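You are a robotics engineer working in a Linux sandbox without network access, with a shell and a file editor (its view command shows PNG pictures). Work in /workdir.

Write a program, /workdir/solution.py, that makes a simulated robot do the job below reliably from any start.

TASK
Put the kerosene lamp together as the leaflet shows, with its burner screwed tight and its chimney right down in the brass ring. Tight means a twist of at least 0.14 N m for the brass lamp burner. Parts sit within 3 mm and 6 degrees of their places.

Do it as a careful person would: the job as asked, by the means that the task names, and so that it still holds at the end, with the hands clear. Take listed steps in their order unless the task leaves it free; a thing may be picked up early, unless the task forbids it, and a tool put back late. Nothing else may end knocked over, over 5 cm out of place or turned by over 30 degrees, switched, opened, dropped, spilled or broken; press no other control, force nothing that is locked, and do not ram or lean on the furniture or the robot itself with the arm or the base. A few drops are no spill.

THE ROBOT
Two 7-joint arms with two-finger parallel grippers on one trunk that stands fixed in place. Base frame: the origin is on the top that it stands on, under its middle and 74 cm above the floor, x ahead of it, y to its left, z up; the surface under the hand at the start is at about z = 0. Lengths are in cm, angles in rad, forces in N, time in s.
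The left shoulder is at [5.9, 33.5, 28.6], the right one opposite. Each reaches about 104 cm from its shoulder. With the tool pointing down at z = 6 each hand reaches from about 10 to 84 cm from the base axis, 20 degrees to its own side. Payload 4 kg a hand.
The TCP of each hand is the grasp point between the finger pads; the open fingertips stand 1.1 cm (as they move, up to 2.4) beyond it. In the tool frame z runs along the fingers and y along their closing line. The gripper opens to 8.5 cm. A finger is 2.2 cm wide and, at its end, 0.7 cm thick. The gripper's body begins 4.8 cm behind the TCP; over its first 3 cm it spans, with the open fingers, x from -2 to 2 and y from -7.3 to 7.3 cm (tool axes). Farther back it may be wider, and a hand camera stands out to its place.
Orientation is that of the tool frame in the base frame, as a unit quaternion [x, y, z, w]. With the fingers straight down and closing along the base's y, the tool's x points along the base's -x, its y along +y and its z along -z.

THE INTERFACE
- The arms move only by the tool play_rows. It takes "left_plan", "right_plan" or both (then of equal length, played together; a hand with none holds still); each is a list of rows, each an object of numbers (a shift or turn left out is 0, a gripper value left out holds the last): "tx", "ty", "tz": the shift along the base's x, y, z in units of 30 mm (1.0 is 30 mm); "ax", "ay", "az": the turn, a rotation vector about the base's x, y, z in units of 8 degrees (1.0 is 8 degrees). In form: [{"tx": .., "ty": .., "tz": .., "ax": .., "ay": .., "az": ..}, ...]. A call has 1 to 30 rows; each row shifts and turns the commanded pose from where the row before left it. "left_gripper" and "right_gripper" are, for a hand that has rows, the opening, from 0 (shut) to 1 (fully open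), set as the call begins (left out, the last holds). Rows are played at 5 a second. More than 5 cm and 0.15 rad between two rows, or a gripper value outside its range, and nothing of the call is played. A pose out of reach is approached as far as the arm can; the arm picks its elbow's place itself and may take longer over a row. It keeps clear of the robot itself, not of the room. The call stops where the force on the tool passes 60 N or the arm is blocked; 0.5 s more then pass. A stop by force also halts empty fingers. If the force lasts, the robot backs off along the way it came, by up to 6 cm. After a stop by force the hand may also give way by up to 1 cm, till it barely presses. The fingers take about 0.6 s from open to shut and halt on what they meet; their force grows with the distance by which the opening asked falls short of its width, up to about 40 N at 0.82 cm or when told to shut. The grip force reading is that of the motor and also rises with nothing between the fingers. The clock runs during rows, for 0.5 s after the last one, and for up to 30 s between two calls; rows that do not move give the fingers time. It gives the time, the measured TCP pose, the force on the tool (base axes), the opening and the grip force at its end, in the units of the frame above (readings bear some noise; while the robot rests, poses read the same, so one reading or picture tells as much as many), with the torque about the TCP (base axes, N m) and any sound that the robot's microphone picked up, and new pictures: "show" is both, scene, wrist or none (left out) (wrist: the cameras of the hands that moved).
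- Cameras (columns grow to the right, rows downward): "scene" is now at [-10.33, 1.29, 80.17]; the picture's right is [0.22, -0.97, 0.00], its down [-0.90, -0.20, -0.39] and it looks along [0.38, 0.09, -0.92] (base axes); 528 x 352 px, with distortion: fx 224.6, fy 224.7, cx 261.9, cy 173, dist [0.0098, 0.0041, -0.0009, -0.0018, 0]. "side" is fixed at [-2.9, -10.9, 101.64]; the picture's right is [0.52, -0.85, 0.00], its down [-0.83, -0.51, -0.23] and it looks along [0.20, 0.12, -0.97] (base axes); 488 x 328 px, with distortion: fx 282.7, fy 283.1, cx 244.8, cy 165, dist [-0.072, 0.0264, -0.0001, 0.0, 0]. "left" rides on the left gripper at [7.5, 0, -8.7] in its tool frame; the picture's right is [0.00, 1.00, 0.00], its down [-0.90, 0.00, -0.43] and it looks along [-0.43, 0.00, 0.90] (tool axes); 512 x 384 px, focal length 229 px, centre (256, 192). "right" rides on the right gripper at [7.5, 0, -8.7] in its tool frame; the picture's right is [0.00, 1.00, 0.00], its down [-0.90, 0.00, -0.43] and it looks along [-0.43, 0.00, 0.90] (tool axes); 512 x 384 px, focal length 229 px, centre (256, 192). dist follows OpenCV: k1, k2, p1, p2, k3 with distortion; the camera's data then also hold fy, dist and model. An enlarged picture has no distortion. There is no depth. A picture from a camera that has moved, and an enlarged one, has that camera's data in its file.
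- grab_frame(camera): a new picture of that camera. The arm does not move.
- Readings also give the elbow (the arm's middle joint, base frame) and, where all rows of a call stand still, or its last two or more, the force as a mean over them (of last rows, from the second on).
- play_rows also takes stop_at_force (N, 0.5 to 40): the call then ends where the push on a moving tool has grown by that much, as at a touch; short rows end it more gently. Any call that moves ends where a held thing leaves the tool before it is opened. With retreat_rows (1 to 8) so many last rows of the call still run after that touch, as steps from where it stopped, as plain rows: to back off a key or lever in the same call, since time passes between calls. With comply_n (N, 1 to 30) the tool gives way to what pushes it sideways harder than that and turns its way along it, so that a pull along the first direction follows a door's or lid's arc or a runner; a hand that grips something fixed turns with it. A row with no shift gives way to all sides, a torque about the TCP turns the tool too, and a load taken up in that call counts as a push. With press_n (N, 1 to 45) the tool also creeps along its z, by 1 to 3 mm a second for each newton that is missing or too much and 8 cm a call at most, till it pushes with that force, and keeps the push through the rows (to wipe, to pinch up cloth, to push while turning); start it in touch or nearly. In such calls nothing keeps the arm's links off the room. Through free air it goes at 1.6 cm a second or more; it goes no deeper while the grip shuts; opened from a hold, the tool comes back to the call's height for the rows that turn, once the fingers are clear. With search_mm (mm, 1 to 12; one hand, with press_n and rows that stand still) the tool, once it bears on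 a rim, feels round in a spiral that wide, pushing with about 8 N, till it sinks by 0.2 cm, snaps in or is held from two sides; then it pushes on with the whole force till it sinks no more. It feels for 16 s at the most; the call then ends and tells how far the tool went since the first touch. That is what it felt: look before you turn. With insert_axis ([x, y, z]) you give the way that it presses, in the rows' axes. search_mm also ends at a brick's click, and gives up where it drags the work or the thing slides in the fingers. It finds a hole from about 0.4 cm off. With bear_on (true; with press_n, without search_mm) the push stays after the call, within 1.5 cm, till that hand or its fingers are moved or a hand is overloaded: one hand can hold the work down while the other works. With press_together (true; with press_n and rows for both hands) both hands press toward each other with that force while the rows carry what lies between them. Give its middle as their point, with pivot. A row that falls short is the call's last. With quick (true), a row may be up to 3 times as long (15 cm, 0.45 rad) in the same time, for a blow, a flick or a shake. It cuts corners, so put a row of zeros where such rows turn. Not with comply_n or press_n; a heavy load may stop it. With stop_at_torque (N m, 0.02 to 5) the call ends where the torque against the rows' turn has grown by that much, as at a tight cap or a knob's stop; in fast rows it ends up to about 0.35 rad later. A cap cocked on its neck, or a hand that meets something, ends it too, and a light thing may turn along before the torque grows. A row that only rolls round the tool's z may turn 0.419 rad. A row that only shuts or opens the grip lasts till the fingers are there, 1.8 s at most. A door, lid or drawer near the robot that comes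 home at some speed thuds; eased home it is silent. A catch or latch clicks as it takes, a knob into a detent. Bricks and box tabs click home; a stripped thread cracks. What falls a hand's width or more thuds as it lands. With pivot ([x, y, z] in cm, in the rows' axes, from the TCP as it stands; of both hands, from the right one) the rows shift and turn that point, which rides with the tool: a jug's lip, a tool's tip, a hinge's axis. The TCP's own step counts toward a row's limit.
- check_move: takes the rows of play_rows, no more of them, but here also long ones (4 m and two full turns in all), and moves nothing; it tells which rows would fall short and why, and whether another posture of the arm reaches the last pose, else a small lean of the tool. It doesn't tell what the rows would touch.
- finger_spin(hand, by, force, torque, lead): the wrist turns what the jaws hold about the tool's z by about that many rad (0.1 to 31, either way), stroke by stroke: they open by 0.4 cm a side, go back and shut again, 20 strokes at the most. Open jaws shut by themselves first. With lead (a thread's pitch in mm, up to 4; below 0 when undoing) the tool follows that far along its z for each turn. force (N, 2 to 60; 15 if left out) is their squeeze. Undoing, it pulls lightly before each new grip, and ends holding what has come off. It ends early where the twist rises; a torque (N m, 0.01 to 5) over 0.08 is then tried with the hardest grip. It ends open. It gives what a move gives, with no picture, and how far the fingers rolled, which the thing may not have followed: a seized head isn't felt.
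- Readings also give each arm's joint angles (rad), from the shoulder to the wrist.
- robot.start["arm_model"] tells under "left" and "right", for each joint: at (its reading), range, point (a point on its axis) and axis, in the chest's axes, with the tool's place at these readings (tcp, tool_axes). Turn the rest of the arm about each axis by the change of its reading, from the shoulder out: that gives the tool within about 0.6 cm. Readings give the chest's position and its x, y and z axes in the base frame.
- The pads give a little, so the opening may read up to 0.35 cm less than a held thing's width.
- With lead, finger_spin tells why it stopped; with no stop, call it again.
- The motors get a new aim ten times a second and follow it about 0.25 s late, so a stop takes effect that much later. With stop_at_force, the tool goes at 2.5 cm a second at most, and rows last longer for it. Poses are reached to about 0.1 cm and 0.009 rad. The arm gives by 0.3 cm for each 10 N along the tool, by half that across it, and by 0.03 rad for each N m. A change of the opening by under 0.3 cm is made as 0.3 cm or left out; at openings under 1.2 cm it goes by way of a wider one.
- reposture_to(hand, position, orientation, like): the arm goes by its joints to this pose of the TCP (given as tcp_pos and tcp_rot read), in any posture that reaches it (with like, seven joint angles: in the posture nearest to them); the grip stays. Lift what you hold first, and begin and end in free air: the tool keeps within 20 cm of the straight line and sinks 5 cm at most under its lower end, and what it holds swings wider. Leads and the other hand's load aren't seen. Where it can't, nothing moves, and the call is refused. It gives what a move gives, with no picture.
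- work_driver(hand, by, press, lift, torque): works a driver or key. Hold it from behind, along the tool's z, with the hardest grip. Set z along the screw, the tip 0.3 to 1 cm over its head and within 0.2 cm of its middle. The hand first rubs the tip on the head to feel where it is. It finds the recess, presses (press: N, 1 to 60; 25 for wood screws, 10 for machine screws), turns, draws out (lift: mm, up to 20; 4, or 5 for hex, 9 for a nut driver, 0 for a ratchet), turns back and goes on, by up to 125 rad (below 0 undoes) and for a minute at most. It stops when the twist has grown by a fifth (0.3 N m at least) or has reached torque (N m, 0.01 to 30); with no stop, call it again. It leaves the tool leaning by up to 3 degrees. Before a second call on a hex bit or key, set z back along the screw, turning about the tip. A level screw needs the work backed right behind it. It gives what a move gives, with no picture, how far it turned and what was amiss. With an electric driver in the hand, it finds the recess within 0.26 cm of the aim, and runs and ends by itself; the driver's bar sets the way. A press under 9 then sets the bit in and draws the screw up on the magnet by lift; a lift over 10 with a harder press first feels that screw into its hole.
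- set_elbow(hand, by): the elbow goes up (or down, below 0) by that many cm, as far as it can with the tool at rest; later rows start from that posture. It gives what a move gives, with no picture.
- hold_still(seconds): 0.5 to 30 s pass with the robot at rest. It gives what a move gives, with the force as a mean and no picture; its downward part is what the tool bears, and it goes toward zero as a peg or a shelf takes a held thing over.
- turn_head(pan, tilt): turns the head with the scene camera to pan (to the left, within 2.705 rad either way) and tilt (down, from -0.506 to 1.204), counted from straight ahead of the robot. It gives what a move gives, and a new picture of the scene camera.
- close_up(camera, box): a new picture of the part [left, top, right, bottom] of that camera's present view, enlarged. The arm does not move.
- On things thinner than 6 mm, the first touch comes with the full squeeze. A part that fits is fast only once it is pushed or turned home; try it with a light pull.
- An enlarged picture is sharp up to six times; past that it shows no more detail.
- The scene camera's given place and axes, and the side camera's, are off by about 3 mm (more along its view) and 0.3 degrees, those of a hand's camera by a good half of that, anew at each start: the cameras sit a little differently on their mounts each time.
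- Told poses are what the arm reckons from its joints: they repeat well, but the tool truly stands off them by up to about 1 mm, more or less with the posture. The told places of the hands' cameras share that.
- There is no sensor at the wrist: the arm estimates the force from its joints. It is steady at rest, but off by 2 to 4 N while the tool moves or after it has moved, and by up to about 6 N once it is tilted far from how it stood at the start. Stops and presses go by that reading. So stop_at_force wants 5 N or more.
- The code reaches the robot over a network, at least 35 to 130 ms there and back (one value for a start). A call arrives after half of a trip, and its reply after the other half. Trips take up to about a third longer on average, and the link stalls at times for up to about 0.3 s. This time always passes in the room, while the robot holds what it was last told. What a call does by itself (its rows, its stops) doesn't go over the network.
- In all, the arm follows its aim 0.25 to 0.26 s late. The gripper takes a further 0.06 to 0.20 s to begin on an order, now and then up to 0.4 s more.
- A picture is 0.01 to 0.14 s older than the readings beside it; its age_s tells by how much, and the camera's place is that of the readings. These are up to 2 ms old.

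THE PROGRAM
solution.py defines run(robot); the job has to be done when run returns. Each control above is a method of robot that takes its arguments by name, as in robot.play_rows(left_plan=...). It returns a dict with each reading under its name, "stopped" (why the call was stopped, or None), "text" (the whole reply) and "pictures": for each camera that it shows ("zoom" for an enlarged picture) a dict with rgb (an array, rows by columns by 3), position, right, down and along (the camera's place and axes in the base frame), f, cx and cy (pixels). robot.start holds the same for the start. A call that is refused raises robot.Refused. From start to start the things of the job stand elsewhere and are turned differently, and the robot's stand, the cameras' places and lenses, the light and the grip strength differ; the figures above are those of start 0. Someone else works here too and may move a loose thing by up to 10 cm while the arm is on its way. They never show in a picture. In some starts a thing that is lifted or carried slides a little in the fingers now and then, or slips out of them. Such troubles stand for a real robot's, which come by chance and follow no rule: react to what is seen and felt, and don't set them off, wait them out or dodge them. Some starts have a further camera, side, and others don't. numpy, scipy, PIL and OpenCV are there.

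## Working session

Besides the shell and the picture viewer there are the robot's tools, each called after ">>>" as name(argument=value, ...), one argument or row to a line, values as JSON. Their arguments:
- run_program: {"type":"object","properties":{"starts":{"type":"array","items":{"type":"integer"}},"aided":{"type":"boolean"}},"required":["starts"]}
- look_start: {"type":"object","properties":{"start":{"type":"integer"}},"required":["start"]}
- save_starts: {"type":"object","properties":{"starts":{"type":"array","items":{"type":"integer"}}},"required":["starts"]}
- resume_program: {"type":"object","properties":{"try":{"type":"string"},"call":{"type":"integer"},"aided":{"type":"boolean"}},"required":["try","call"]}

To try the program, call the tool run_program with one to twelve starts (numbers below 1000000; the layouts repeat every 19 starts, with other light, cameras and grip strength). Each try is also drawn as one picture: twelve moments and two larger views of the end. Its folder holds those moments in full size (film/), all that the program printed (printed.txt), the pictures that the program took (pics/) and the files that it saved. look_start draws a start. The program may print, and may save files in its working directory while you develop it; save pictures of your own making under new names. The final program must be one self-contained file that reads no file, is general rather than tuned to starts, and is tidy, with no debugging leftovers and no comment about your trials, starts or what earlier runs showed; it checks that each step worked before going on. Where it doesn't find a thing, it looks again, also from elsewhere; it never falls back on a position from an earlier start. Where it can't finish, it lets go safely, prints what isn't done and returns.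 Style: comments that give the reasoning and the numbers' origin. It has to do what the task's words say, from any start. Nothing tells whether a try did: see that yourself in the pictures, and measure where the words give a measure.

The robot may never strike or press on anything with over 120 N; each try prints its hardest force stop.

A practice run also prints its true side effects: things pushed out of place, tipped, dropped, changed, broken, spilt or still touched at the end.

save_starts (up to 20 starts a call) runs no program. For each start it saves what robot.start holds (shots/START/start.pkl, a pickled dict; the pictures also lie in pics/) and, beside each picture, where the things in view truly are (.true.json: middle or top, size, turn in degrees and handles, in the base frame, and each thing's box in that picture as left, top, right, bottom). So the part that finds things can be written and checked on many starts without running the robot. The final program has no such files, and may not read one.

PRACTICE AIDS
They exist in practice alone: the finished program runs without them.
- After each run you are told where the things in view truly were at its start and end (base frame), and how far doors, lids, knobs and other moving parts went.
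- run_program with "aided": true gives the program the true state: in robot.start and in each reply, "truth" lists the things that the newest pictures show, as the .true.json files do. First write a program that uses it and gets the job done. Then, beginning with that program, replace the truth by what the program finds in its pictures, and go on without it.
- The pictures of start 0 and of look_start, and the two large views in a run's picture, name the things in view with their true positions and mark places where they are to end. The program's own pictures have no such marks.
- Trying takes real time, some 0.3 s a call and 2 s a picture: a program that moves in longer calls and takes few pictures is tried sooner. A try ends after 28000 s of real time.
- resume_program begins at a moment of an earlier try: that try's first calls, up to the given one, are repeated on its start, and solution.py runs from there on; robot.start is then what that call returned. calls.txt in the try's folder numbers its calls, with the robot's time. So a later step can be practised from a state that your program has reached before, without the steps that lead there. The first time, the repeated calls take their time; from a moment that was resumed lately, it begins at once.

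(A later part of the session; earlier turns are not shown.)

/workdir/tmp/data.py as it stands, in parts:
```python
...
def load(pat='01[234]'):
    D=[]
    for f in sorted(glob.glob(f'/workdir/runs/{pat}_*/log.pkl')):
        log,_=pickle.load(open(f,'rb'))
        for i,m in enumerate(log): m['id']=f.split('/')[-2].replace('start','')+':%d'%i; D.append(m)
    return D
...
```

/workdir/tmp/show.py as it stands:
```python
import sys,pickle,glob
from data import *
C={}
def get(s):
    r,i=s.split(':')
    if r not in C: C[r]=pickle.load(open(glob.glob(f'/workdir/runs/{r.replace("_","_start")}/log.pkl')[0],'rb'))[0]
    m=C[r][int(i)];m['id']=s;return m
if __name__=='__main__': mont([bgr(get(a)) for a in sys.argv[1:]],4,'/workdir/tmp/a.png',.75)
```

```bash
cd /workdir; cut -c1-230 runs/024_start26/trace.txt | grep -n "" | sed -n '/UPSET (.sloppy., .chimney/,$p' | head -70
```

```text
130:253 427.3 p82    UPSET ('sloppy', 'chimney')
131:253 427.3 p82      by [ 0.28 -0.63  0.  ] 1.8
132:256 430.8 p82    stopped: stopped in row 2 (left hand): the force on the tool changed by as much as was asked; the c
133:256 430.8 p82    release ('tcp', array([29.43, 25.66, 25.29]), 'foot', array([29.22, 25.6 , 11.3 ]), 'F', [-0.3, -1.1, 1.0])
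134:259 433.2 p83     on_lamp -> base 0.18 foot [29.39 25.8  -0.37] tilt 0.6 ERR [ 0.25 -0.47 -0.37] ttilt 0
135:259 433.2 p83    seated -> (False, array([-1.8,  8.6, -9.9]), [('chimney', [27.3, 34.9, 6.8], 145, -93.0)])
136:259 433.2 p83    TROUBLE in set_on_lamp the chimney doesn't sit on its seat
137:259 433.2 p83   withdraw 
138:259 433.2 p83    park ('left',)
139:260 437.7 p83    park ('left', np.float64(0.0))
140:262 438.7 p84    examine -> scene chimney 0.59 foot [27.33 30.45 12.12] tilt 140.5 ERR [ 2.1  -0.5  -0.08] ttilt 145 guess 0.00
141:262 438.7 p84    picking -> ('chimney', 'left', 'yaw -2.05 lean 0.30', False, '')
142:264 443.0 p85     examine -> left chimney 0.63 foot [28.39 30.37 11.61] tilt 138.9 ERR [ 0.07 -0.05 -0.47] ttilt 145 guess 0.59
143:264 443.0 p85     TROUBLE in confirm the chimney lies differently than it seemed
144:264 443.0 p85   withdraw 
145:265 445.2 p85    park ('left',)
146:266 448.6 p85    picking -> ('chimney', 'left', 'yaw -1.35 lean 0.68', False, '')
147:268 454.0 p86     examine -> left chimney 0.73 foot [28.48 30.67 12.17] tilt 142.5 ERR [ 0.23 -0.07 -0.19] ttilt 145 guess 0.63
148:271 457.7 p87     examine -> left chimney 0.71 foot [28.46 30.97 12.45] tilt 144.3 ERR [ 0.23  0.05 -0.04] ttilt 145 guess 0.73
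149:275 468.9 p87   pick -> ('gap', 3.96)
150:275 468.9 p87   set_aside 
151:276 468.9 p88    held -> chimney 0.33 foot [29.87 28.19 25.84] tilt 132.3 ERR [ 1.   -1.71 -1.17] ttilt 145 off [ 1.44 -2.8  -2.16] gap 3.96
152:276 468.9 p88    putting_down -> (array([56.86, 48.25, 12.77]), 'yaw 2.06 lean -1.50', 'slant -1.85')
153:279 481.0 p89    held -> chimney 0.50 foot [55.45 50.66 16.49] tilt 20.7 ERR [-0.1  -0.13  0.24] ttilt 21 off [-0.1  -0.19  0.2 ] gap 3.96
154:281 486.0 p89    stopped: stopped in row 9 (left hand): the force on the tool changed by as much as was asked; the c
155:281 486.0 p89    release ('tcp', array([56.98, 48.18, 12.7 ]), 'foot', array([55.57, 50.53,  0.99]), 'F', [3.8, -1.5, 3.8])
156:283 488.4 p89   set_aside -> [('chimney', [62.1, 39.6, 3.2], 101, 73.0)]
157:283 488.4 p89    park ('left', np.float64(0.0))
158:285 494.2 p90    examine -> left chimney 0.48 foot [59.18 39.01 13.92] tilt 159.5 ERR [-3.03  1.85  4.16] ttilt 101 guess 0.00
159:291 494.2 p96    tiles -> ('left', 6)
160:292 494.2 p97    examine -> left chimney 0.48 foot [59.41 39.79 13.92] tilt 165.6 ERR [-2.9   1.91  3.94] ttilt 101 guess 0.59
161:292 494.2 p97    picking -> ('chimney', 'left', 'yaw -1.44 lean 0.68', False, '')
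162:294 502.6 p98     examine -> left chimney 0.82 foot [58.78 45.6   4.39] tilt 100.2 ERR [ 0.19  0.08 -0.05] ttilt 101 guess 0.48
163:294 502.6 p98     TROUBLE in confirm the chimney lies differently than it seemed
164:294 502.6 p98   withdraw 
165:295 504.7 p98    park ('left',)
166:296 509.8 p98    picking -> ('chimney', 'left', 'yaw 2.11 lean -0.55', False, '')
167:298 515.0 p99     examine -> left chimney 0.74 foot [58.63 45.31  4.72] tilt 100.8 ERR [ 0.02 -0.21  0.2 ] ttilt 101 guess 0.82
168:301 520.5 p100    examine -> left chimney 0.78 foot [58.62 45.33  4.57] tilt 101.1 ERR [ 0.02 -0.19  0.02] ttilt 101 guess 0.74
169:305 529.7 p100  pick -> ('gap', 3.88)
170:305 529.7 p100  set_aside 
171:306 529.7 p101   held -> chimney 0.43 foot [59.38 43.53 10.13] tilt 56.7 ERR [-0.2   0.28  0.87] ttilt 47 off [  0.77  -1.72 -10.09] gap 3.88
172:306 529.7 p101   putting_down -> (array([55.73, 50.25, 13.14]), 'yaw 2.10 lean -1.50', 'slant -1.54')
173:308 533.6 p102   held -> chimney 0.76 foot [57.67 46.9  15.5 ] tilt 7.9 ERR [-0.07 -0.21  0.13] ttilt 8 off [ 1.2  -1.91 -0.05] gap 3.88
174:310 538.5 p102   stopped: stopped in row 9 (left hand): the force on the tool changed by as much as was asked; the c
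175:310 538.5 p102   release ('tcp', array([55.73, 50.13, 13.55]), 'foot', array([57.65, 46.74,  0.47]), 'F', [3.3, -0.5, 2.4])
176:312 540.7 p102  set_aside -> [('chimney', [57.7, 47.0, 7.0], 0, -49.0)]
177:312 540.7 p102   picking -> ('chimney', 'left', 'yaw -2.88 lean 0.00', True, '')
178:314 546.5 p103    examine -> left chimney 0.80 foot [57.79 46.95 -0.06] tilt 0.1 ERR [ 0.1  -0.06 -0.06] ttilt 0 guess 0.00
179:317 550.2 p104    examine -> left chimney 0.83 foot [57.79 46.98  0.  ] tilt 0.1 ERR [ 0.09 -0.03  0.  ] ttilt 0 guess 0.80
180:321 557.6 p104   stopped: stopped in row 7 (left hand): the held thing left the tool; the commanded pose is now the 
181:321 557.6 p104   TROUBLE in pick the left hand stopped on its way: stopped in row 7 (left hand): the held thing left the tool; the commanded pose is now the measured one
182:321 557.6 p104  withdraw 
183:322 559.0 p104   park ('left',)
184:324 564.0 p104   park ('left', np.float64(0.0))
185:326 565.0 p105   examine -> scene chimney 0.09 foot [58.66 45.2  -0.  ] tilt 0.7 ERR [-10.97   5.59   3.9 ] ttilt 104 guess 0.00
186:332 565.0 p111   tiles -> ('scene', 6)
187:333 565.0 p112   examine -> left chimney 0.04 foot [56.6  45.46  0.83] tilt 0.1 ERR [-13.     5.78   4.73] ttilt 104 guess 0.00
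188:339 565.0 p118   tiles -> ('left', 6)
189:339 565.0 p118   park ('right', np.float64(-0.0))
190:341 570.6 p119   examine -> scene chimney 0.10 foot [58.39 44.94 -0.  ] tilt 1.0 ERR [-11.24   5.36   3.9 ] ttilt 104 guess 0.00
191:347 570.6 p125   tiles -> ('scene', 6)
192:351 570.6 p129   tiles -> ('right', 4)
193:351 570.6 p129   park ('left', np.float64(0.8))
194:354 578.3 p130   examine -> scene chimney 0.10 foot [60.63 46.46  0.02] tilt 1.4 ERR [-9.12  6.66  3.91] ttilt 104 guess 0.00
195:360 578.3 p136   tiles -> ('scene', 6)
196:361 578.3 p137   examine -> left chimney 0.60 foot [61.74 43.2  11.79] tilt 139.2 ERR [-3.46  2.24  3.39] ttilt 104 guess 0.00
197:361 578.3 p137   picking -> ('chimney', 'left', 'yaw 2.86 lean 0.09', False, '')
198:363 586.1 p138    examine -> left chimney 0.52 foot [74.05 37.79  2.84] tilt 84.4 ERR [-1.79  1.17  0.42] ttilt 104 guess 0.60
199:363 586.1 p138    TROUBLE in confirm the chimney lies differently than it seemed
```

```bash
cd /workdir; cut -c1-230 runs/024_start32/trace.txt | sed -n '/UPSET (.sloppy., .chimney/,$p' | head -60; echo; cut -c1-230 runs/024_start28/trace.txt | sed -n '/UPSET (.sloppy., .chimney/,$p' | head -12
```

```text
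213 342.2 p73    UPSET ('sloppy', 'chimney')
213 342.2 p73      by [-0.4  0.4  0. ] 1.8
216 345.0 p73    release ('tcp', array([23.48,  0.12, 25.2 ]), 'foot', array([23.43,  0.02, 11.26]), 'F', [-0.4, 0.1, 4.6])
219 347.7 p74     on_lamp -> base 0.09 foot [24.37  0.05  0.01] tilt 0.3 ERR [0.68 0.46 0.01] ttilt 0
219 347.7 p74    seated -> (False, array([ 3.2, -1.1,  0.2]), [('chimney', [26.9, -1.5, 16.9], 32, -4.0)])
219 347.7 p74    TROUBLE in set_on_lamp the chimney doesn't sit on its seat
219 347.7 p74   withdraw 
219 347.7 p74    park ('right',)
220 352.4 p74    park ('right', np.float64(-0.0))
222 353.4 p75    examine -> scene chimney 0.58 foot [36.03 -2.56 13.25] tilt 151.2 ERR [ 6.12  0.47 -9.78] ttilt 32 guess 0.00
222 353.4 p75    picking -> ('chimney', 'left', 'yaw 2.67 lean 0.00', False, 'spare')
224 358.4 p76     examine -> left chimney 0.12 foot [30.8  -1.95  0.38] tilt 0.7 ERR [ 3.91 -0.37 -9.52] ttilt 32 guess 0.58
224 358.4 p76     TROUBLE in confirm the chimney isn't where it was
224 358.4 p76   withdraw 
225 359.8 p76    park ('left',)
226 363.7 p76    park ('left', np.float64(0.0))
228 364.7 p77    examine -> left chimney 0.44 foot [ 24.15 -10.52  13.77] tilt 158.9 ERR [-5.17 -9.72 -9.66] ttilt 32 guess 0.58
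232 364.7 p81    tiles -> ('left', 4)
233 364.7 p82    examine -> left chimney 0.42 foot [ 21.93 -22.35   4.78] tilt 101.6 ERR [ -9.52 -15.72 -13.53] ttilt 32 guess 0.47
234 364.7 p83    examine -> scene chimney 0.58 foot [36.02 -2.58 13.25] tilt 151.3 ERR [ 6.13  0.45 -9.79] ttilt 32 guess 0.58
234 364.7 p83    picking -> ('chimney', 'right', 'yaw 2.67 lean 0.00', False, 'spare')
236 372.0 p84     examine -> right chimney 0.19 foot [34.63 -2.96 13.77] tilt 151.3 ERR [ 4.74  0.07 -9.26] ttilt 32 guess 0.58
236 372.0 p84     TROUBLE in confirm the chimney isn't where it was
236 372.0 p84   withdraw 
237 373.3 p84    park ('right',)
238 376.9 p84    park ('right', np.float64(-0.0))
240 377.9 p85    examine -> right chimney 0.18 foot [35.34 -1.   13.16] tilt 150.2 ERR [ 5.33  2.05 -9.81] ttilt 32 guess 0.58
244 377.9 p89    tiles -> ('right', 4)
245 377.9 p90    examine -> right chimney 0.44 foot [18.92  7.82  5.12] tilt 103.6 ERR [ -8.86  16.07 -13.43] ttilt 32 guess 0.47
246 377.9 p91    examine -> right chimney 0.45 foot [19.15  7.84  4.66] tilt 101.0 ERR [ -8.66  16.15 -13.57] ttilt 32 guess 0.31
247 377.9 p92    examine -> scene chimney 0.57 foot [36.03 -2.58 13.24] tilt 151.3 ERR [ 6.14  0.45 -9.8 ] ttilt 32 guess 0.58
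247 377.9 p92    picking -> ('chimney', 'right', 'yaw -0.47 lean 0.00', False, 'spare')
250 389.0 p93     examine -> right chimney 0.20 foot [36.17 -1.65 12.73] tilt 151.9 ERR [  6.35   1.39 -10.35] ttilt 32 guess 0.57
250 389.0 p93     TROUBLE in confirm the chimney isn't where it was
250 389.0 p93   withdraw 
251 390.3 p93    park ('right',)
253 397.7 p93    park ('right', np.float64(-0.0))
255 398.6 p94    examine -> right chimney 0.21 foot [35.3  -0.96 13.15] tilt 150.5 ERR [ 5.31  2.07 -9.84] ttilt 32 guess 0.57
259 398.6 p98    tiles -> ('right', 4)
260 398.6 p99    examine -> right chimney 0.44 foot [24.69  9.31 11.57] tilt 136.9 ERR [ -6.94  11.56 -10.44] ttilt 32 guess 0.47
261 398.6 p100   examine -> right chimney 0.44 foot [18.28 19.75  4.84] tilt 101.4 ERR [ -8.6   14.39 -13.44] ttilt 32 guess 0.32
262 398.6 p101   examine -> scene chimney 0.58 foot [36.03 -2.58 13.24] tilt 151.3 ERR [ 6.13  0.45 -9.8 ] ttilt 32 guess 0.57
262 398.6 p101   picking -> ('chimney', 'left', 'yaw -0.47 lean 0.30', False, 'spare')
265 412.1 p102    examine -> left chimney 0.12 foot [36.05 -4.11 12.62] tilt 150.1 ERR [  6.03  -1.05 -10.34] ttilt 32 guess 0.58
265 412.1 p102    TROUBLE in confirm the chimney isn't where it was
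265 412.1 p102  withdraw 
266 413.5 p102   park ('left',)
268 423.0 p102   park ('left', np.float64(0.0))
270 424.0 p103   examine -> left chimney 0.43 foot [ 24.36 -10.8   13.58] tilt 156.7 ERR [-5.29 -9.7  -9.75] ttilt 32 guess 0.58
274 424.0 p107   tiles -> ('left', 4)
275 424.0 p108   examine -> scene chimney 0.58 foot [36.03 -2.58 13.23] tilt 151.3 ERR [ 6.14  0.45 -9.81] ttilt 32 guess 0.58
275 424.0 p108   picking -> ('chimney', 'right', 'yaw 2.67 lean -0.70', False, 'spare')
277 431.0 p109    examine -> right chimney 0.20 foot [35.93 -3.46 13.68] tilt 149.7 ERR [ 6.07 -0.78 -9.26] ttilt 30 guess 0.58
277 431.0 p109    TROUBLE in confirm the chimney isn't where it was
277 431.0 p109  withdraw 
278 432.3 p109   park ('right',)
279 436.3 p109  park ('right',)

270 438.2 p98    UPSET ('sloppy', 'chimney')
270 438.2 p98      by [0.59 0.4  0.  ] 1.8
273 441.9 p98    stopped: stopped in row 2 (right hand): the force on the tool changed by as much as was asked; the 
273 441.9 p98    release ('tcp', array([ 23.3 , -13.39,  25.29]), 'foot', array([ 23.24, -13.41,  11.3 ]), 'F', [1.0, 0.4, -0.1])
276 444.3 p99     on_lamp -> base 0.15 foot [ 23.35 -14.1   -0.01] tilt 0.5 ERR [ 0.73 -0.32 -0.01] ttilt 0
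276 444.3 p99    seated -> (False, array([ -8.31,  -3.45, -11.8 ]), [('chimney', [14.3, -17.2, 4.9], 115, 122.0)])
276 444.3 p99    TROUBLE in set_on_lamp the chimney doesn't sit on its seat
276 444.3 p99   withdraw 
276 444.3 p99    park ('right',)
277 448.2 p99    park ('right', np.float64(-0.0))
279 449.2 p100   examine -> scene chimney 0.12 foot [ 23.98 -15.33   9.39] tilt 13.4 ERR [80.09 19.4  87.  ] ttilt 101 guess 0.00
291 449.2 p112   tiles -> ('scene', 12)
```

```bash
cd /workdir; cut -c1-200 runs/024_start26/trace.txt | sed -n '199,260p'; cat runs/024_start26/printed.txt; python3 - <<'E'
import pickle
log,calls=pickle.load(open('runs/024_start26/log.pkl','rb'))
last=None
for i,(c,a,r) in enumerate(calls):
    for t in r.get('truth',[]):
        if 'glass' in t['name'] and i>255:
            k=(t['centre'],t['tilt'],t['yaw'])
            if k!=last: print(i+1,r['clock'],k)
            last=k
E
```

```text
363 586.1 p138    TROUBLE in confirm the chimney lies differently than it seemed
363 586.1 p138  withdraw 
364 588.5 p138   park ('left',)
365 591.8 p138   picking -> ('chimney', 'left', 'yaw -0.46 lean 0.00', False, '')
368 599.3 p139    examine -> left chimney 0.67 foot [63.31 43.81  5.28] tilt 103.9 ERR [-0.55  0.48  0.5 ] ttilt 104 guess 0.52
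368 599.3 p139    TROUBLE in confirm the chimney lies differently than it seemed
368 599.3 p139  withdraw 
369 601.6 p139   park ('left',)
371 609.0 p139   picking -> ('chimney', 'left', 'yaw 2.58 lean 0.00', False, '')
373 614.4 p140    examine -> left chimney 0.29 foot [64.47 42.86  5.5 ] tilt 101.5 ERR [ 0.76 -0.36  1.  ] ttilt 104 guess 0.67
373 614.4 p140    TROUBLE in confirm the chimney isn't where it was
373 614.4 p140  withdraw 
374 616.6 p140   park ('left',)
375 621.5 p140   park ('left', np.float64(0.0))
377 622.5 p141   examine -> scene chimney 0.44 foot [61.86 44.93  5.26] tilt 103.6 ERR [-1.94  1.66  0.51] ttilt 104 guess 0.67
383 622.5 p147   tiles -> ('scene', 6)
389 622.5 p153   tiles -> ('left', 6)
389 622.5 p153   park ('right', np.float64(-0.0))
391 627.1 p154   examine -> scene chimney 0.45 foot [62.22 44.86  5.01] tilt 102.2 ERR [-1.59  1.51  0.43] ttilt 104 guess 0.67
397 627.1 p160   tiles -> ('scene', 6)
401 627.1 p164   tiles -> ('right', 4)
401 627.1 p164   park ('left', np.float64(0.8))
403 633.1 p165   examine -> scene chimney 0.45 foot [62.23 44.86  4.94] tilt 101.6 ERR [-1.54  1.54  0.43] ttilt 104 guess 0.67
409 633.1 p171   tiles -> ('scene', 6)
410 633.1 p172   examine -> left chimney 0.54 foot [62.86 44.09  5.34] tilt 103.0 ERR [-1.07  0.59  0.66] ttilt 104 guess 0.67
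416 633.1 p178   tiles -> ('left', 6)
417 633.1 p179   examine -> left chimney 0.55 foot [61.82 45.01 13.54] tilt 155.7 ERR [-5.52  3.52  4.06] ttilt 104 guess 0.60
417 633.1 p179   picking -> ('chimney', 'left', 'yaw 2.47 lean 0.30', False, '')
419 643.3 p180    examine -> left chimney 0.52 foot [74.27 36.91  5.48] tilt 105.5 ERR [-1.16  0.61  0.51] ttilt 104 guess 0.55
419 643.3 p180    TROUBLE in confirm the chimney lies differently than it seemed
419 643.3 p180  withdraw 
420 645.7 p180   park ('left',)
421 648.7 p180  park ('left',)
upsets [('base', 'dome'), ('holder', 'burner'), ('sloppy', 'chimney'), ('sloppy', 'ring')]
burner: the burner isn't where it was
ring: the ring doesn't sit on its seat
dome: the base isn't where it was
chimney: the chimney doesn't sit on its seat
chimney: the chimney lies differently than it seemed
chimney: the chimney lies differently than it seemed
chimney: the left hand stopped on its way: stopped in row 7 (left hand): the held thing left the tool; the commanded pose is now the measured one
chimney: the chimney lies differently than it seemed
chimney: the chimney lies differently than it seemed
chimney: the chimney isn't where it was
chimney: the chimney lies differently than it seemed
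giving up on the chimney
Not done: chimney
twists [0.01, -0.08, 0.03, 0.1, 0.25, 0.24] t 649.8 cpu 44
257 432.0 ([27.3, 34.9, 6.8], 145, -93.0)
274 466.9 ([27.6, 34.9, 6.8], 145, -93.0)
275 468.9 ([27.5, 34.9, 22.3], 145, -93.0)
277 478.0 ([48.6, 47.6, 21.6], 45, -10.0)
278 481.0 ([56.7, 48.6, 22.8], 21, -47.0)
280 483.6 ([56.7, 48.5, 8.4], 21, -47.0)
281 486.0 ([56.8, 48.5, 7.4], 21, -47.0)
282 487.0 ([61.4, 40.9, 4.0], 90, 32.0)
283 488.4 ([62.1, 39.6, 3.2], 101, 73.0)
304 527.7 ([62.0, 39.6, 3.2], 101, 68.0)
305 529.7 ([62.7, 38.3, 13.1], 47, -46.0)
307 533.6 ([57.2, 47.9, 22.3], 8, -50.0)
309 536.0 ([57.2, 47.8, 8.4], 8, -50.0)
310 538.5 ([57.2, 47.8, 7.2], 7, -50.0)
311 539.5 ([57.6, 47.0, 7.0], 1, -49.0)
312 540.7 ([57.7, 47.0, 7.0], 0, -49.0)
320 555.7 ([57.7, 47.0, 7.0], 1, -49.0)
321 557.6 ([69.6, 39.8, 3.2], 106, -167.0)
322 559.0 ([69.6, 39.7, 3.1], 104, -165.0)
```

```bash
cd /workdir; cut -c1-220 runs/024_start23/trace.txt | grep -n -E "screw|stroke|sight_burner|TROUBLE|stopped" | cut -c1-210 | head -90
```

```text
16: 25  37.1 p14     TROUBLE in confirm the burner isn't where it was
31: 54  76.4 p28    stopped: stopped in row 9 (right hand): the force on the tool changed by as much as was asked; the 
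35: 57  78.8 p29   screw 
38: 63  86.6 p32    sight_burner -> (array([23.53, 10.88,  8.15]), array([ 0.13, -0.02,  0.  ]), [('base', [22.0, 9.8, 4.1], 0, 37.0), ('burner', [23.4, 10.9, 10.2], 0, -114.0)])
39: 65  89.9 p33    sight_burner -> (array([23.18, 10.97,  8.1 ]), array([-0.22,  0.07, -0.05]), [('base', [22.0, 9.8, 4.1], 0, 37.0), ('burner', [23.4, 10.9, 10.2], 0, -114.0)])
40: 66  89.9 p34    sight_burner -> (array([23.38, 10.92,  8.13]), array([-0.02,  0.02, -0.02]), [('base', [22.0, 9.8, 4.1], 0, 37.0), ('burner', [23.4, 10.9, 10.2], 0, -114.0)])
41: 70 100.1 p34    stroke -> asked 3.10 turned 3.10 twist -0.07 press 15.0 z 10.18
42: 72 103.3 p35    sight_burner -> (array([23.39, 10.86,  8.  ]), array([-0.01,  0.06, -0.05]), [('base', [22.0, 9.8, 4.1], 0, 38.0), ('burner', [23.4, 10.8, 10.1], 0, 83.0)])
43: 76 113.4 p35    stroke -> asked 3.10 turned 3.10 twist 0.10 press 15.0 z 10.85
44: 78 116.7 p36    sight_burner -> (array([23.38, 10.84,  7.9 ]), array([-0.02,  0.04, -0.05]), [('base', [22.0, 9.8, 4.1], 0, 38.0), ('burner', [23.4, 10.8, 10.0], 0, -97.0)])
45: 82 126.8 p36    stroke -> asked 3.10 turned 3.09 twist 0.02 press 15.0 z 10.78
46: 84 130.2 p37    sight_burner -> (array([23.41, 10.84,  7.82]), array([ 0.01,  0.04, -0.03]), [('base', [22.0, 9.8, 4.1], 0, 37.0), ('burner', [23.4, 10.8, 9.9], 0, 84.0)])
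47: 88 140.2 p37    stroke -> asked 3.10 turned 3.10 twist 0.03 press 15.0 z 10.71
48: 90 143.5 p38    sight_burner -> (array([23.39, 10.84,  7.74]), array([-0.01,  0.04, -0.01]), [('base', [22.0, 9.8, 4.1], 0, 37.0), ('burner', [23.4, 10.8, 9.8], 0, -97.0)])
49: 94 153.6 p38    stroke -> asked 3.10 turned 3.10 twist 0.04 press 15.0 z 10.57
50: 96 156.4 p39    sight_burner -> (array([23.4 , 10.79,  7.61]), array([ 0.  , -0.01, -0.04]), [('base', [22.0, 9.8, 4.1], 0, 37.0), ('burner', [23.4, 10.8, 9.7], 0, 84.0)])
51:100 165.7 p39    stroke -> asked 2.50 turned 2.50 twist 0.09 press 15.0 z 10.26
52:102 166.5 p40    sight_burner -> (array([23.34, 10.82,  7.57]), array([0.04, 0.02, 0.02]), [('base', [22.0, 9.8, 4.1], 0, 37.0), ('burner', [23.3, 10.8, 9.6], 0, -67.0)])
53:106 173.0 p40    stroke -> asked 0.30 turned 0.30 twist 0.02 press 15.0 z 10.30
54:108 173.8 p41    sight_burner -> (array([23.3 , 10.85,  7.53]), array([ 0.  ,  0.05, -0.02]), [('base', [22.0, 9.8, 4.1], 0, 37.0), ('burner', [23.3, 10.8, 9.6], 0, -84.0)])
55:112 179.9 p41    stroke -> asked 0.30 turned 0.30 twist 0.13 press 15.0 z 10.50
56:114 180.7 p42    sight_burner -> (array([23.31, 10.83,  7.53]), array([ 0.01,  0.03, -0.02]), [('base', [22.0, 9.7, 4.1], 0, 37.0), ('burner', [23.3, 10.8, 9.6], 0, -96.0)])
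57:118 187.2 p42    stroke -> asked 0.30 turned 0.29 twist 0.13 press 15.0 z 10.00
58:120 187.9 p43    sight_burner -> (array([23.33, 10.85,  7.52]), array([-0.07,  0.05, -0.03]), [('base', [22.0, 9.8, 4.1], 0, 37.0), ('burner', [23.4, 10.8, 9.6], 0, -98.0)])
59:124 194.4 p43    stroke -> asked 0.30 turned 0.30 twist -0.04 press 15.0 z 9.87
60:126 195.2 p44    sight_burner -> (array([23.33, 10.85,  7.52]), array([-0.07,  0.05, -0.03]), [('base', [22.0, 9.8, 4.1], 0, 37.0), ('burner', [23.4, 10.8, 9.6], 0, -99.0)])
61:130 201.2 p44    stroke -> asked 0.30 turned 0.30 twist 0.01 press 15.0 z 9.89
62:132 202.0 p45    sight_burner -> (array([23.33, 10.88,  7.52]), array([-0.07,  0.08, -0.03]), [('base', [22.0, 9.8, 4.1], 0, 37.0), ('burner', [23.4, 10.8, 9.6], 0, -102.0)])
63:136 208.1 p45    stroke -> asked 0.30 turned 0.30 twist 0.14 press 15.0 z 10.00
64:138 208.9 p46    sight_burner -> (array([23.34, 10.9 ,  7.5 ]), array([-0.06,  0.1 , -0.05]), [('base', [22.0, 9.8, 4.1], 0, 37.0), ('burner', [23.4, 10.8, 9.6], 0, -109.0)])
65:142 215.4 p46    stroke -> asked 0.30 turned 0.28 twist 0.21 press 15.0 z 10.24
66:144 216.3 p47    sight_burner -> (array([23.31, 11.01,  7.52]), array([ 0.01,  0.11, -0.03]), [('base', [21.8, 10.2, 4.1], 0, 28.0), ('burner', [23.3, 10.9, 9.6], 0, -124.0)])
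67:148 222.4 p47    stroke -> asked 0.30 turned 0.29 twist 0.17 press 15.0 z 9.98
68:150 223.5 p48    sight_burner -> (array([23.32, 11.12,  7.51]), array([ 0.02,  0.02, -0.04]), [('base', [21.8, 10.3, 4.1], 0, 25.0), ('burner', [23.3, 11.1, 9.6], 0, -127.0)])
69:154 230.1 p48    stroke -> asked 0.36 turned 0.35 twist 0.19 press 18.0 z 9.67
70:156 231.1 p49    sight_burner -> (array([23.32, 11.13,  7.53]), array([ 0.02,  0.03, -0.02]), [('base', [21.8, 10.4, 4.1], 0, 25.0), ('burner', [23.3, 11.1, 9.6], 0, -127.0)])
71:160 238.1 p49    stroke -> asked 0.42 turned 0.41 twist 0.14 press 21.0 z 9.48
72:162 239.2 p50    sight_burner -> (array([23.21, 11.23,  7.5 ]), array([ 0.01,  0.03, -0.05]), [('base', [21.7, 10.5, 4.1], 0, 24.0), ('burner', [23.2, 11.2, 9.6], 0, -128.0)])
73:166 246.4 p50    stroke -> asked 0.48 turned 0.47 twist 0.24 press 24.0 z 9.46
74:168 247.5 p51    sight_burner -> (array([22.86, 11.48,  7.49]), array([-0.04,  0.08, -0.06]), [('base', [21.3, 10.9, 4.1], 0, 17.0), ('burner', [22.9, 11.4, 9.6], 0, -135.0)])
75:169 248.6 p51    stopped: stopped in row 2 (right hand): the held thing left the tool; the commanded pose is now the
76:169 248.6 p51    TROUBLE in screw the right hand stopped on its way: stopped in row 2 (right hand): the held thing left the tool; the commanded pose is now the measured one
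79:172 261.1 p51   screw 
82:178 270.2 p54    sight_burner -> (array([22.84, 11.46,  7.55]), array([-0.06,  0.06, -0.  ]), [('base', [21.2, 10.9, 4.1], 0, 17.0), ('burner', [22.9, 11.4, 9.6], 0, -135.0)])
83:180 273.5 p55    sight_burner -> (array([22.89, 11.43,  7.5 ]), array([-0.01,  0.03, -0.05]), [('base', [21.2, 10.9, 4.1], 0, 17.0), ('burner', [22.9, 11.4, 9.6], 0, -135.0)])
84:181 273.5 p56    sight_burner -> (array([22.9 , 11.45,  7.49]), array([-0.  ,  0.05, -0.06]), [('base', [21.2, 10.9, 4.1], 0, 17.0), ('burner', [22.9, 11.4, 9.6], 0, -135.0)])
85:185 279.7 p56    stroke -> asked 0.30 turned 0.29 twist 0.26 press 15.0 z 10.15
86:186 279.7 p57    sight_burner -> (array([22.85, 11.5 ,  7.49]), array([ 0.05,  0.1 , -0.06]), [('base', [21.1, 11.2, 4.1], 0, 8.0), ('burner', [22.8, 11.4, 9.6], 0, -144.0)])
87:190 286.1 p57    stroke -> asked 0.30 turned 0.28 twist 0.26 press 15.0 z 9.47
88:191 286.1 p58    sight_burner -> (array([22.83, 11.6 ,  7.47]), array([ 0.03, -0.  , -0.08]), [('base', [21.1, 11.8, 4.1], 0, -8.0), ('burner', [22.8, 11.6, 9.6], 0, -160.0)])
106:223 353.5 p66     TROUBLE in confirm the ring isn't where it was
119:248 395.5 p78    stopped: stopped in row 28 (left hand): the force on the tool changed by as much as was asked; the 
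130:263 416.6 p83     TROUBLE in confirm the base isn't where it was
152:302 474.1 p99    stopped: stopped in row 27 (right hand): the force on the tool changed by as much as was asked; the
```

```bash
cd /workdir; cut -c1-190 runs/024_start24/trace.txt | sed -n '/picking -> (.dome/,$p' | head -75; cat runs/024_start24/printed.txt
```

```text
196 337.8 p67    picking -> ('dome', 'left', 'yaw 2.36 lean 0.00', True, '')
199 345.4 p68     examine -> left dome 0.68 foot [34.8   2.91  0.03] tilt 0.0 ERR [-0.1   0.01  0.03] ttilt 0 guess 0.74
202 351.6 p69     examine -> left dome 0.66 foot [34.86  2.91  0.04] tilt 0.0 ERR [-0.04  0.01  0.04] ttilt 0 guess 0.68
206 357.6 p69    stopped: stopped in row 4 (left hand): the held thing left the tool; the commanded pose is now the 
206 357.6 p69    TROUBLE in pick the left hand stopped on its way: stopped in row 4 (left hand): the held thing left the tool; the commanded pose is now the measured one
206 357.6 p69   withdraw 
208 361.2 p69    park ('left',)
209 364.8 p69    park ('left', np.float64(0.0))
211 365.8 p70    examine -> scene dome 0.70 foot [30.36 -1.97  3.33] tilt 179.8 ERR [0.46 0.03 0.13] ttilt 180 guess 0.00
211 365.8 p70    picking -> ('dome', 'right', 'yaw -2.09 lean 0.68', False, '')
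214 372.9 p71     examine -> right dome 0.72 foot [29.93 -2.19  3.09] tilt 179.7 ERR [ 0.04 -0.2  -0.11] ttilt 180 guess 0.70
217 379.8 p72     examine -> right dome 0.75 foot [29.92 -2.14  3.11] tilt 179.7 ERR [ 0.03 -0.14 -0.09] ttilt 180 guess 0.72
221 386.8 p72   pick -> ('gap', 3.15)
221 386.8 p72   set_aside 
222 386.8 p73    held -> dome 0.70 foot [30.03 -2.14 18.7 ] tilt 179.9 ERR [ 0.03 -0.14 -0.1 ] ttilt 180 off [ 0.08 -0.08 -0.14] gap 3.15
222 386.8 p73    putting_down -> (array([ 58.3 , -59.9 ,   2.45]), 'yaw -2.09 lean -1.20', 'slant -2.46')
224 398.9 p73    stopped: stopped in row 16 (right hand): the held thing left the tool; the commanded pose is now th
224 398.9 p73    TROUBLE in set_aside the right hand stopped on its way: stopped in row 16 (right hand): the held thing left the tool; the commanded pose is now the measured one
224 398.9 p73   withdraw 
226 402.3 p73    park ('right',)
227 407.1 p73    park ('right', np.float64(-0.0))
229 408.2 p74    examine -> right dome 0.06 foot [ 58.32 -59.81   0.01] tilt 0.8 ERR [-8.6  33.59 74.01] ttilt 99 guess 0.00
235 408.2 p80    tiles -> ('right', 6)
236 408.2 p81    examine -> right dome 0.44 foot [ 17.17 -47.17   1.65] tilt 90.1 ERR [-49.07  44.77  74.05] ttilt 99 guess 0.44
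237 408.2 p82    examine -> right dome 0.47 foot [ 16.45 -17.56   0.  ] tilt 0.2 ERR [-50.45  75.84  74.  ] ttilt 99 guess 0.42
238 408.2 p83    examine -> right dome 0.07 foot [ -2.78 -43.51  -0.01] tilt 0.1 ERR [-69.67  49.89  73.99] ttilt 99 guess 0.41
239 408.2 p84    examine -> right dome 0.12 foot [ -6.89 -20.43  -0.  ] tilt 0.3 ERR [-73.78  72.97  74.  ] ttilt 99 guess 0.41
240 408.2 p85    examine -> right dome 0.10 foot [-4.15 27.78 -0.  ] tilt 0.1 ERR [-71.05 121.19  74.  ] ttilt 99 guess 0.40
241 408.2 p86    examine -> right dome 0.16 foot [20.07 22.73  0.03] tilt 0.6 ERR [-46.85 116.12  74.03] ttilt 99 guess 0.32
242 408.2 p87    examine -> scene dome 0.07 foot [ 59.28 -60.04  -0.  ] tilt 0.1 ERR [-7.62 33.36 74.  ] ttilt 99 guess 0.00
248 408.2 p93    tiles -> ('scene', 6)
249 408.2 p94    examine -> scene dome 0.16 foot [ 73.75 -60.24   0.  ] tilt 0.5 ERR [ 6.86 33.17 74.  ] ttilt 99 guess 0.55
250 408.2 p95    examine -> scene dome 0.17 foot [ 74.54 -49.35   0.  ] tilt 0.9 ERR [ 7.66 44.07 74.  ] ttilt 99 guess 0.52
251 408.2 p96    examine -> scene dome 0.17 foot [ 74.98 -38.11  -0.  ] tilt 1.3 ERR [ 8.06 55.26 74.  ] ttilt 99 guess 0.48
252 408.2 p97    examine -> scene dome 0.15 foot [70.63 26.32 -0.  ] tilt 3.0 ERR [  3.78 119.66  74.  ] ttilt 99 guess 0.40
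253 408.2 p98    examine -> scene dome 0.13 foot [24.28 29.6   0.  ] tilt 0.5 ERR [-42.62 122.98  74.  ] ttilt 99 guess 0.37
254 408.2 p99    examine -> scene dome 0.15 foot [20.3  22.96  0.  ] tilt 0.5 ERR [-46.59 116.35  74.  ] ttilt 99 guess 0.32
254 408.2 p99    park ('left', np.float64(0.0))
259 417.7 p103   tiles -> ('left', 4)
260 417.7 p104   examine -> left dome 0.15 foot [24.44 29.83 -0.02] tilt 0.4 ERR [-42.46 123.22  73.98] ttilt 99 guess 0.46
261 417.7 p105   examine -> left dome 0.27 foot [20.19 -8.01  1.82] tilt 98.2 ERR [-45.31  84.63  74.  ] ttilt 99 guess 0.41
262 417.7 p106   examine -> left dome 0.11 foot [-7.36 19.3  -0.  ] tilt 0.8 ERR [-74.26 112.68  74.  ] ttilt 99 guess 0.40
263 417.7 p107   examine -> left dome 0.09 foot [-7.23 44.91  0.01] tilt 0.0 ERR [-74.13 138.31  74.01] ttilt 99 guess 0.40
264 417.7 p108   examine -> left dome 0.14 foot [26.21 30.47 -0.  ] tilt 2.6 ERR [-40.62 123.88  74.  ] ttilt 99 guess 0.34
265 417.7 p109   examine -> left dome 0.14 foot [21.26 31.99  0.01] tilt 0.1 ERR [-45.64 125.39  74.01] ttilt 99 guess 0.32
266 417.7 p110   examine -> scene dome 0.07 foot [ 59.29 -61.08  -0.01] tilt 0.1 ERR [-7.61 32.32 73.99] ttilt 99 guess 0.00
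272 417.7 p116   tiles -> ('scene', 6)
273 417.7 p117   examine -> scene dome 0.15 foot [ 73.75 -60.24   0.  ] tilt 0.6 ERR [ 6.86 33.18 74.  ] ttilt 99 guess 0.55
274 417.7 p118   examine -> scene dome 0.16 foot [ 74.48 -49.32   0.  ] tilt 0.9 ERR [ 7.6 44.1 74. ] ttilt 99 guess 0.52
275 417.7 p119   examine -> scene dome 0.18 foot [ 73.59 -37.54   0.  ] tilt 0.9 ERR [ 6.72 55.86 74.  ] ttilt 99 guess 0.48
276 417.7 p120   examine -> scene dome 0.16 foot [70.73 26.39  0.  ] tilt 3.2 ERR [  3.86 119.71  74.  ] ttilt 99 guess 0.40
277 417.7 p121   examine -> scene dome 0.18 foot [24.92 29.91  0.01] tilt 1.1 ERR [-41.97 123.28  74.01] ttilt 99 guess 0.37
278 417.7 p122   examine -> scene dome 0.14 foot [20.33 22.92  0.02] tilt 0.4 ERR [-46.56 116.32  74.02] ttilt 99 guess 0.32
278 417.7 p122   park ('right', np.float64(-0.8))
285 427.2 p128   tiles -> ('right', 6)
286 427.2 p129   examine -> right dome 0.52 foot [ 23.75 -31.04   1.6 ] tilt 90.5 ERR [-41.64  62.9   73.99] ttilt 99 guess 0.43
287 427.2 p130   examine -> right dome 0.53 foot [  2.83 -51.12   1.61] tilt 89.3 ERR [-64.65  40.79  74.03] ttilt 99 guess 0.42
288 427.2 p131   examine -> right dome 0.49 foot [ 27.83 -13.55   1.44] tilt 65.6 ERR [-40.5   80.17  74.5 ] ttilt 99 guess 0.42
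289 427.2 p132   examine -> right dome 0.40 foot [ -0.71 -37.27   1.94] tilt 102.4 ERR [-66.21  55.45  74.  ] ttilt 99 guess 0.41
290 427.2 p133   examine -> right dome 0.15 foot [ -4.19 -37.19   1.81] tilt 97.4 ERR [-72.62  56.63  74.01] ttilt 99 guess 0.41
291 427.2 p134   examine -> right dome 0.13 foot [32.57  4.39  0.05] tilt 0.6 ERR [-34.33  97.77  74.05] ttilt 99 guess 0.33
291 427.2 p134   picking -> ('dome', 'right', 'yaw 1.20 lean 0.45', False, '')
293 436.9 p135    examine -> right dome 0.04 foot [  3.69 -51.47   1.59] tilt 89.3 ERR [-63.79  40.44  74.01] ttilt 99 guess 0.53
293 436.9 p135    TROUBLE in confirm the dome isn't where it was
293 436.9 p135  withdraw 
294 438.7 p135   park ('right',)
295 444.3 p135   park ('right', np.float64(-0.0))
297 445.4 p136   examine -> scene dome 0.57 foot [ 10.01 -59.59   1.81] tilt 98.1 ERR [-55.51  34.58  73.99] ttilt 99 guess 0.53
297 445.4 p136   picking -> ('dome', 'right', 'yaw -2.63 lean 0.55', False, '')
299 450.8 p137    examine -> right dome 0.06 foot [  9.65 -61.2    1.79] tilt 97.8 ERR [-55.86  32.96  73.97] ttilt 99 guess 0.57
299 450.8 p137    TROUBLE in confirm the dome isn't where it was
299 450.8 p137  withdraw 
300 452.4 p137   park ('right',)
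301 456.9 p137   park ('right', np.float64(-0.0))
303 457.9 p138   examine -> right dome 0.55 foot [ 15.95 -46.8    1.6 ] tilt 90.1 ERR [-50.2   45.19  73.99] ttilt 99 guess 0.57
upsets [('base', 'ring'), ('holder', 'wick'), ('sloppy', 'dome'), ('sloppy', 'ring')]
wick: the wick isn't where it was
ring: the base isn't where it was
ring: the ring doesn't sit on its seat
dome: the left hand stopped on its way: stopped in row 4 (left hand): the held thing left the tool; the commanded pose is now the measured one
dome: the right hand stopped on its way: stopped in row 16 (right hand): the held thing left the tool; the commanded pose is now the measured one
dome: the dome isn't where it was
dome: the dome isn't where it was
dome: the dome isn't where it was
dome: the dome isn't where it was
dome: the dome isn't where it was
giving up on the dome
Not done: dome, chimney
twists [0.15, 0.26, 0.22] t 526.9 cpu 45
```

```bash
cd /workdir; cat tmp/e2.py | head -60; cat tmp/data.py; cat tmp/offlie.py
```

```text
import sys,os;os.environ['SRC']='p1_model p2_body p3a_fit p3b_eyes'
sys.path.insert(0,'/workdir/tmp')
from data import *
import time
for f in os.environ['SRC'].split(): exec(open(f'/workdir/dev/{f}.py').read())
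np.set_printoptions(precision=2,suppress=True,linewidth=200)
NAMES={BASE:'green lamp base',BURNER:'brass lamp burner',WICK:'lamp wick',RING:'brass chimney ring',DOME:'steel flame dome',CHIMNEY:'glass lamp chimney'}
PN={p.name:p for p in NAMES}
def tmid(m,part):
    t=m['truth'][NAMES[part]];c=np.array(t['centre'],float)
    if part is BASE: c[:2]+=1.7*np.array([np.cos(np.radians(t['yaw'])),np.sin(np.radians(t['yaw']))])
    return c
def logs(r): return pickle.load(open(glob.glob(f'/workdir/runs/{r.replace("_","_start")}/log.pkl')[0],'rb'))[0]
def eyes(r,m,poses=True):
    s=pickle.load(open(f'/workdir/shots/{int(r.split("_")[1])%19}/start.pkl','rb'))
    w=World({h:Arm(s,h) for h in HANDS});w.table=m['table'];w.leaflet=m['leaflet'];w.holder=m.get('holder')
    if poses: w.pose={PN[k]:Pose(*v) for k,v in m['pose'].items()};w.fitted={PN[k]:z for k,z in m['fitted'].items()};w.lost={PN[k]:Pose(*v) for k,v in m.get('lost',{}).items()}
    b=Body.__new__(Body);b.world=w;b.now=m['now'];e=Eyes.__new__(Eyes);e.body=b;e.world=w;e.touched=set();return e
def masked(e,v):
    k=things(v,e.free(v,BASE));im=v.picture['rgb'][:,:,::-1].copy();im[k==0]//=3;return im
if __name__=='__main__':
    for r in range(19,31):
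        r=f'015_{r}';L=logs(r);T=[m for m in L[:9] if m['tag'][-1][0]=='tiles'];e=eyes(r,T[0],False);V=[View(m['pic']) for m in T];o=[];t0=time.time()
        if r=='015_30':mont([masked(e,v) for v in V],3,'/workdir/tmp/a.png')
        for p in SOUGHT:
            c=e.candidates(V,p);t=tmid(T[-1],p);o.append(p.name+' '+','.join('%.2f%s'%(q.score,'*' if np.linalg.norm(q.at(p.height/2)-t)<1.5 else '') for q in c))
            e.record(p,Pose(t-UP*p.height/2,UP))
        print(r,' | '.join(o),'%.1fs'%(time.time()-t0))
    L=logs('015_25');ims=[]
    for a,b in ((107,113),):
        e=eyes('015_25',L[a]);e.touched={CHIMNEY};V=[View(m['pic']) for m in L[a:b]];t0=time.time();c=e.candidates(V,CHIMNEY);t=tmid(L[b],CHIMNEY)
        print(a,t,[('%.2f'%q.score,(q.at(7)-t).round(0)) for q in c],'%.1fs'%(time.time()-t0));ims+=[masked(e,v) for v in V]
    mont(ims,6,'/workdir/tmp/b.png',.6)
import pickle,glob,numpy as np,cv2,sys,re
sys.path.insert(0,'/workdir/tmp');from mont import mont
def load(pat='01[234]'):
    D=[]
    for f in sorted(glob.glob(f'/workdir/runs/{pat}_*/log.pkl')):
        log,_=pickle.load(open(f,'rb'))
        for i,m in enumerate(log): m['id']=f.split('/')[-2].replace('start','')+':%d'%i; D.append(m)
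    return D
def bgr(m):
    im=m['pic']['rgb'][:,:,::-1].copy();cv2.putText(im,m['id'],(3,22),0,.7,(0,255,255),2);return im
from offplan import *
from collections import Counter
rng=np.random.default_rng(0)
def lying(w,p,tilt,gap):
    w.pose.pop(p,None);home=HOME[p]
    for _ in range(3000):
        a=turn(UP,rng.uniform(0,7))@[np.sin(tilt),0,np.cos(tilt)];q=Pose(0*UP,a)
        q=Pose(home*[1,1,0]+np.r_[rng.normal(0,6,2),0]-a*[1,1,0]*p.height/2-UP*q.bottom(p),a)
        r,z,_=p.profile.T;d=(w.distance(q.at(z[:,None]),(HANDLE,))-r).min()
        if gap[0]<d<gap[1] and w.over_table(q.foot)>3: return q
if __name__=='__main__':
 for p in ORDER:
    for tilt in p.tilts:
      if tilt==0 or (tilt>3 and p is CHIMNEY): continue
      for gap in((0,.3),(1,30)):
        C=Counter();t0=time.time()
        for i in range(19):
            w,P=world(i);HOME={k:v.foot for k,v in w.pose.items()}
            for k in ORDER[:ORDER.index(p)]: w.pose.pop(k);w.fitted[k]=k.seat
            q=lying(w,p,tilt,gap)
            if q is None: continue
            w.pose[p]=q
            try:
                ax,l=P.picking(p,[]);r='lamp'
                tcp=grip_pose(l.grip,q,ax,0);tight=not np.isfinite(w.rate(l.hand,tcp,ax,l.grip.opening,(p,)))
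                if not l.for_lamp:
                    w.pose.pop(p);P.putting_down(l,heading(ax));r='spare' if l.grip is p.spare else '>%.1f'%(round(abs(l.slant()-l.lean_down())*2)/2)
                r+='T'*tight
            except Trouble as e:r=str(e)[:12]
            C[r]+=1
        print(p.name,'%.0f'%np.degrees(tilt),gap,dict(C),'%.1fs'%((time.time()-t0)/19),flush=True)
```

```bash
cd /workdir; cat tmp/offplan.py | head -40; cd tmp; python3 - <<'E'
from data import *
for r in ('024_start24','024_start26','024_start28','024_start32'):
    log,calls=pickle.load(open(f'/workdir/runs/{r}/log.pkl','rb'))
    m=log[-1];t=m['table'].reshape(-1,2);print(r,t.min(0),t.max(0),m['leaflet'],m['pose'].get('base'))
log,calls=pickle.load(open(f'/workdir/runs/024_start24/log.pkl','rb'))
for i in range(219,228):
    c,a,r=calls[i];print(i+1,c,a,r['right_tcp_pos'],[ (t['centre'],t['tilt']) for t in r.get('truth',[]) if 'dome' in t['name']],r.get('sound'))
E
python3 show.py 024_24:129 024_24:130 024_24:131 024_24:136 024_24:81 024_24:82 024_24:138 024_24:94
```

```text
import sys,pickle,json,glob,time;sys.path.insert(0,'/workdir')
import solution as S
from solution import *
np.set_printoptions(precision=2,suppress=True,linewidth=200)
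N={BASE:'green lamp base',BURNER:'brass lamp burner',WICK:'lamp wick',RING:'brass chimney ring',DOME:'steel flame dome',CHIMNEY:'glass lamp chimney'}
def truth(i):
    T={}
    for f in glob.glob(f'/workdir/shots/{i}/pics/*.true.json'):
        for t in json.load(open(f))['things']: T[t['name']]=t
    return T
def world(i):
    s=pickle.load(open(f'/workdir/shots/{i}/start.pkl','rb'));T=truth(i)
    w=World({h:Arm(s,h) for h in HANDS})
    for p,n in N.items():
        t=T[n];c=np.array(t['centre'],float);c[2]=p.rest
        if p is BASE:c[:2]+=1.7*np.array([np.cos(np.radians(t['yaw'])),np.sin(np.radians(t['yaw']))])
        w.pose[p]=Pose(c,UP)
    b,k=w.pose[BURNER].foot,w.pose[WICK].foot
    w.holder=np.append((b+k)[:2]/2,np.arctan2(*(k-b)[1::-1]))
    t=T['leaflet'];a=np.radians(t['yaw']+90);w.leaflet=np.array([t['centre'][0]-9.65*np.cos(a),t['centre'][1]-9.65*np.sin(a),a])
    w.table=table_outline(View(s['pictures']['scene']))
    mounts={}
    for hand in HANDS:
        camera=Camera.of(s['pictures'][hand]);tcp,axes=np.array(s[hand+'_tcp_pos']),Rotation.from_quat(s[hand+'_tcp_rot']).as_matrix()
        mounts[hand]=replace(camera, origin=(camera.origin - tcp) @ axes, axes=camera.axes @ axes)
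    return w,Planner(w,mounts)
if __name__=='__main__':
  for i in range(19):
    w,P=world(i);o=[];t0=time.time()
    for p in ORDER:
        try: ax,l=P.picking(p,[]);o.append('%s:%s%+.2f%s'%(p.name,l.hand[0],slant(ax),'' if l.for_lamp else ' RELAY'))
        except Trouble as e:o.append(p.name+':NONE')
        w.pose.pop(p);w.fitted[p]=p.seat
        if p is BURNER: o.append('screw:%s %.1f'%P.strokes()[::2])
    print(i,*o,'%.1fs'%(time.time()-t0))
024_start24 [ -6.3258896 -72.48888  ] [72.699524 62.31718 ] [41.4  -1.   -0.06] (array([ 23.03263714, -12.18360575,   0.        ]), array([0., 0., 1.]))
024_start26 [ -6.607396 -57.415485] [72.844696 77.39523 ] [42.2  12.2  -0.18] (array([28.94902085, 26.19506207,  0.        ]), array([0., 0., 1.]))
024_start28 [ -6.552715 -72.64545 ] [72.33246  62.412983] [ 34.6  -13.    -0.04] (array([ 22.65474336, -13.70318305,   0.        ]), array([0., 0., 1.]))
024_start32 [ -6.7342777 -66.74917  ] [71.78007  67.500984] [44.2   4.6   0.18] (array([23.77943493, -0.42062309,  0.        ]), array([0., 0., 1.]))
220 play_rows {'right_plan': 1, 'right_gripper': 0.0} [30.35, -1.41, 2.75] [([29.9, -2.1, 1.6], 180)] None
221 play_rows {'right_plan': 7} [30.38, -1.33, 18.39] [([30.0, -2.0, 17.2], 180)] NoneTraceback (most recent call last):
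  File "<stdin>", line 7, in <module>
KeyError: 'right_tcp_pos'
```

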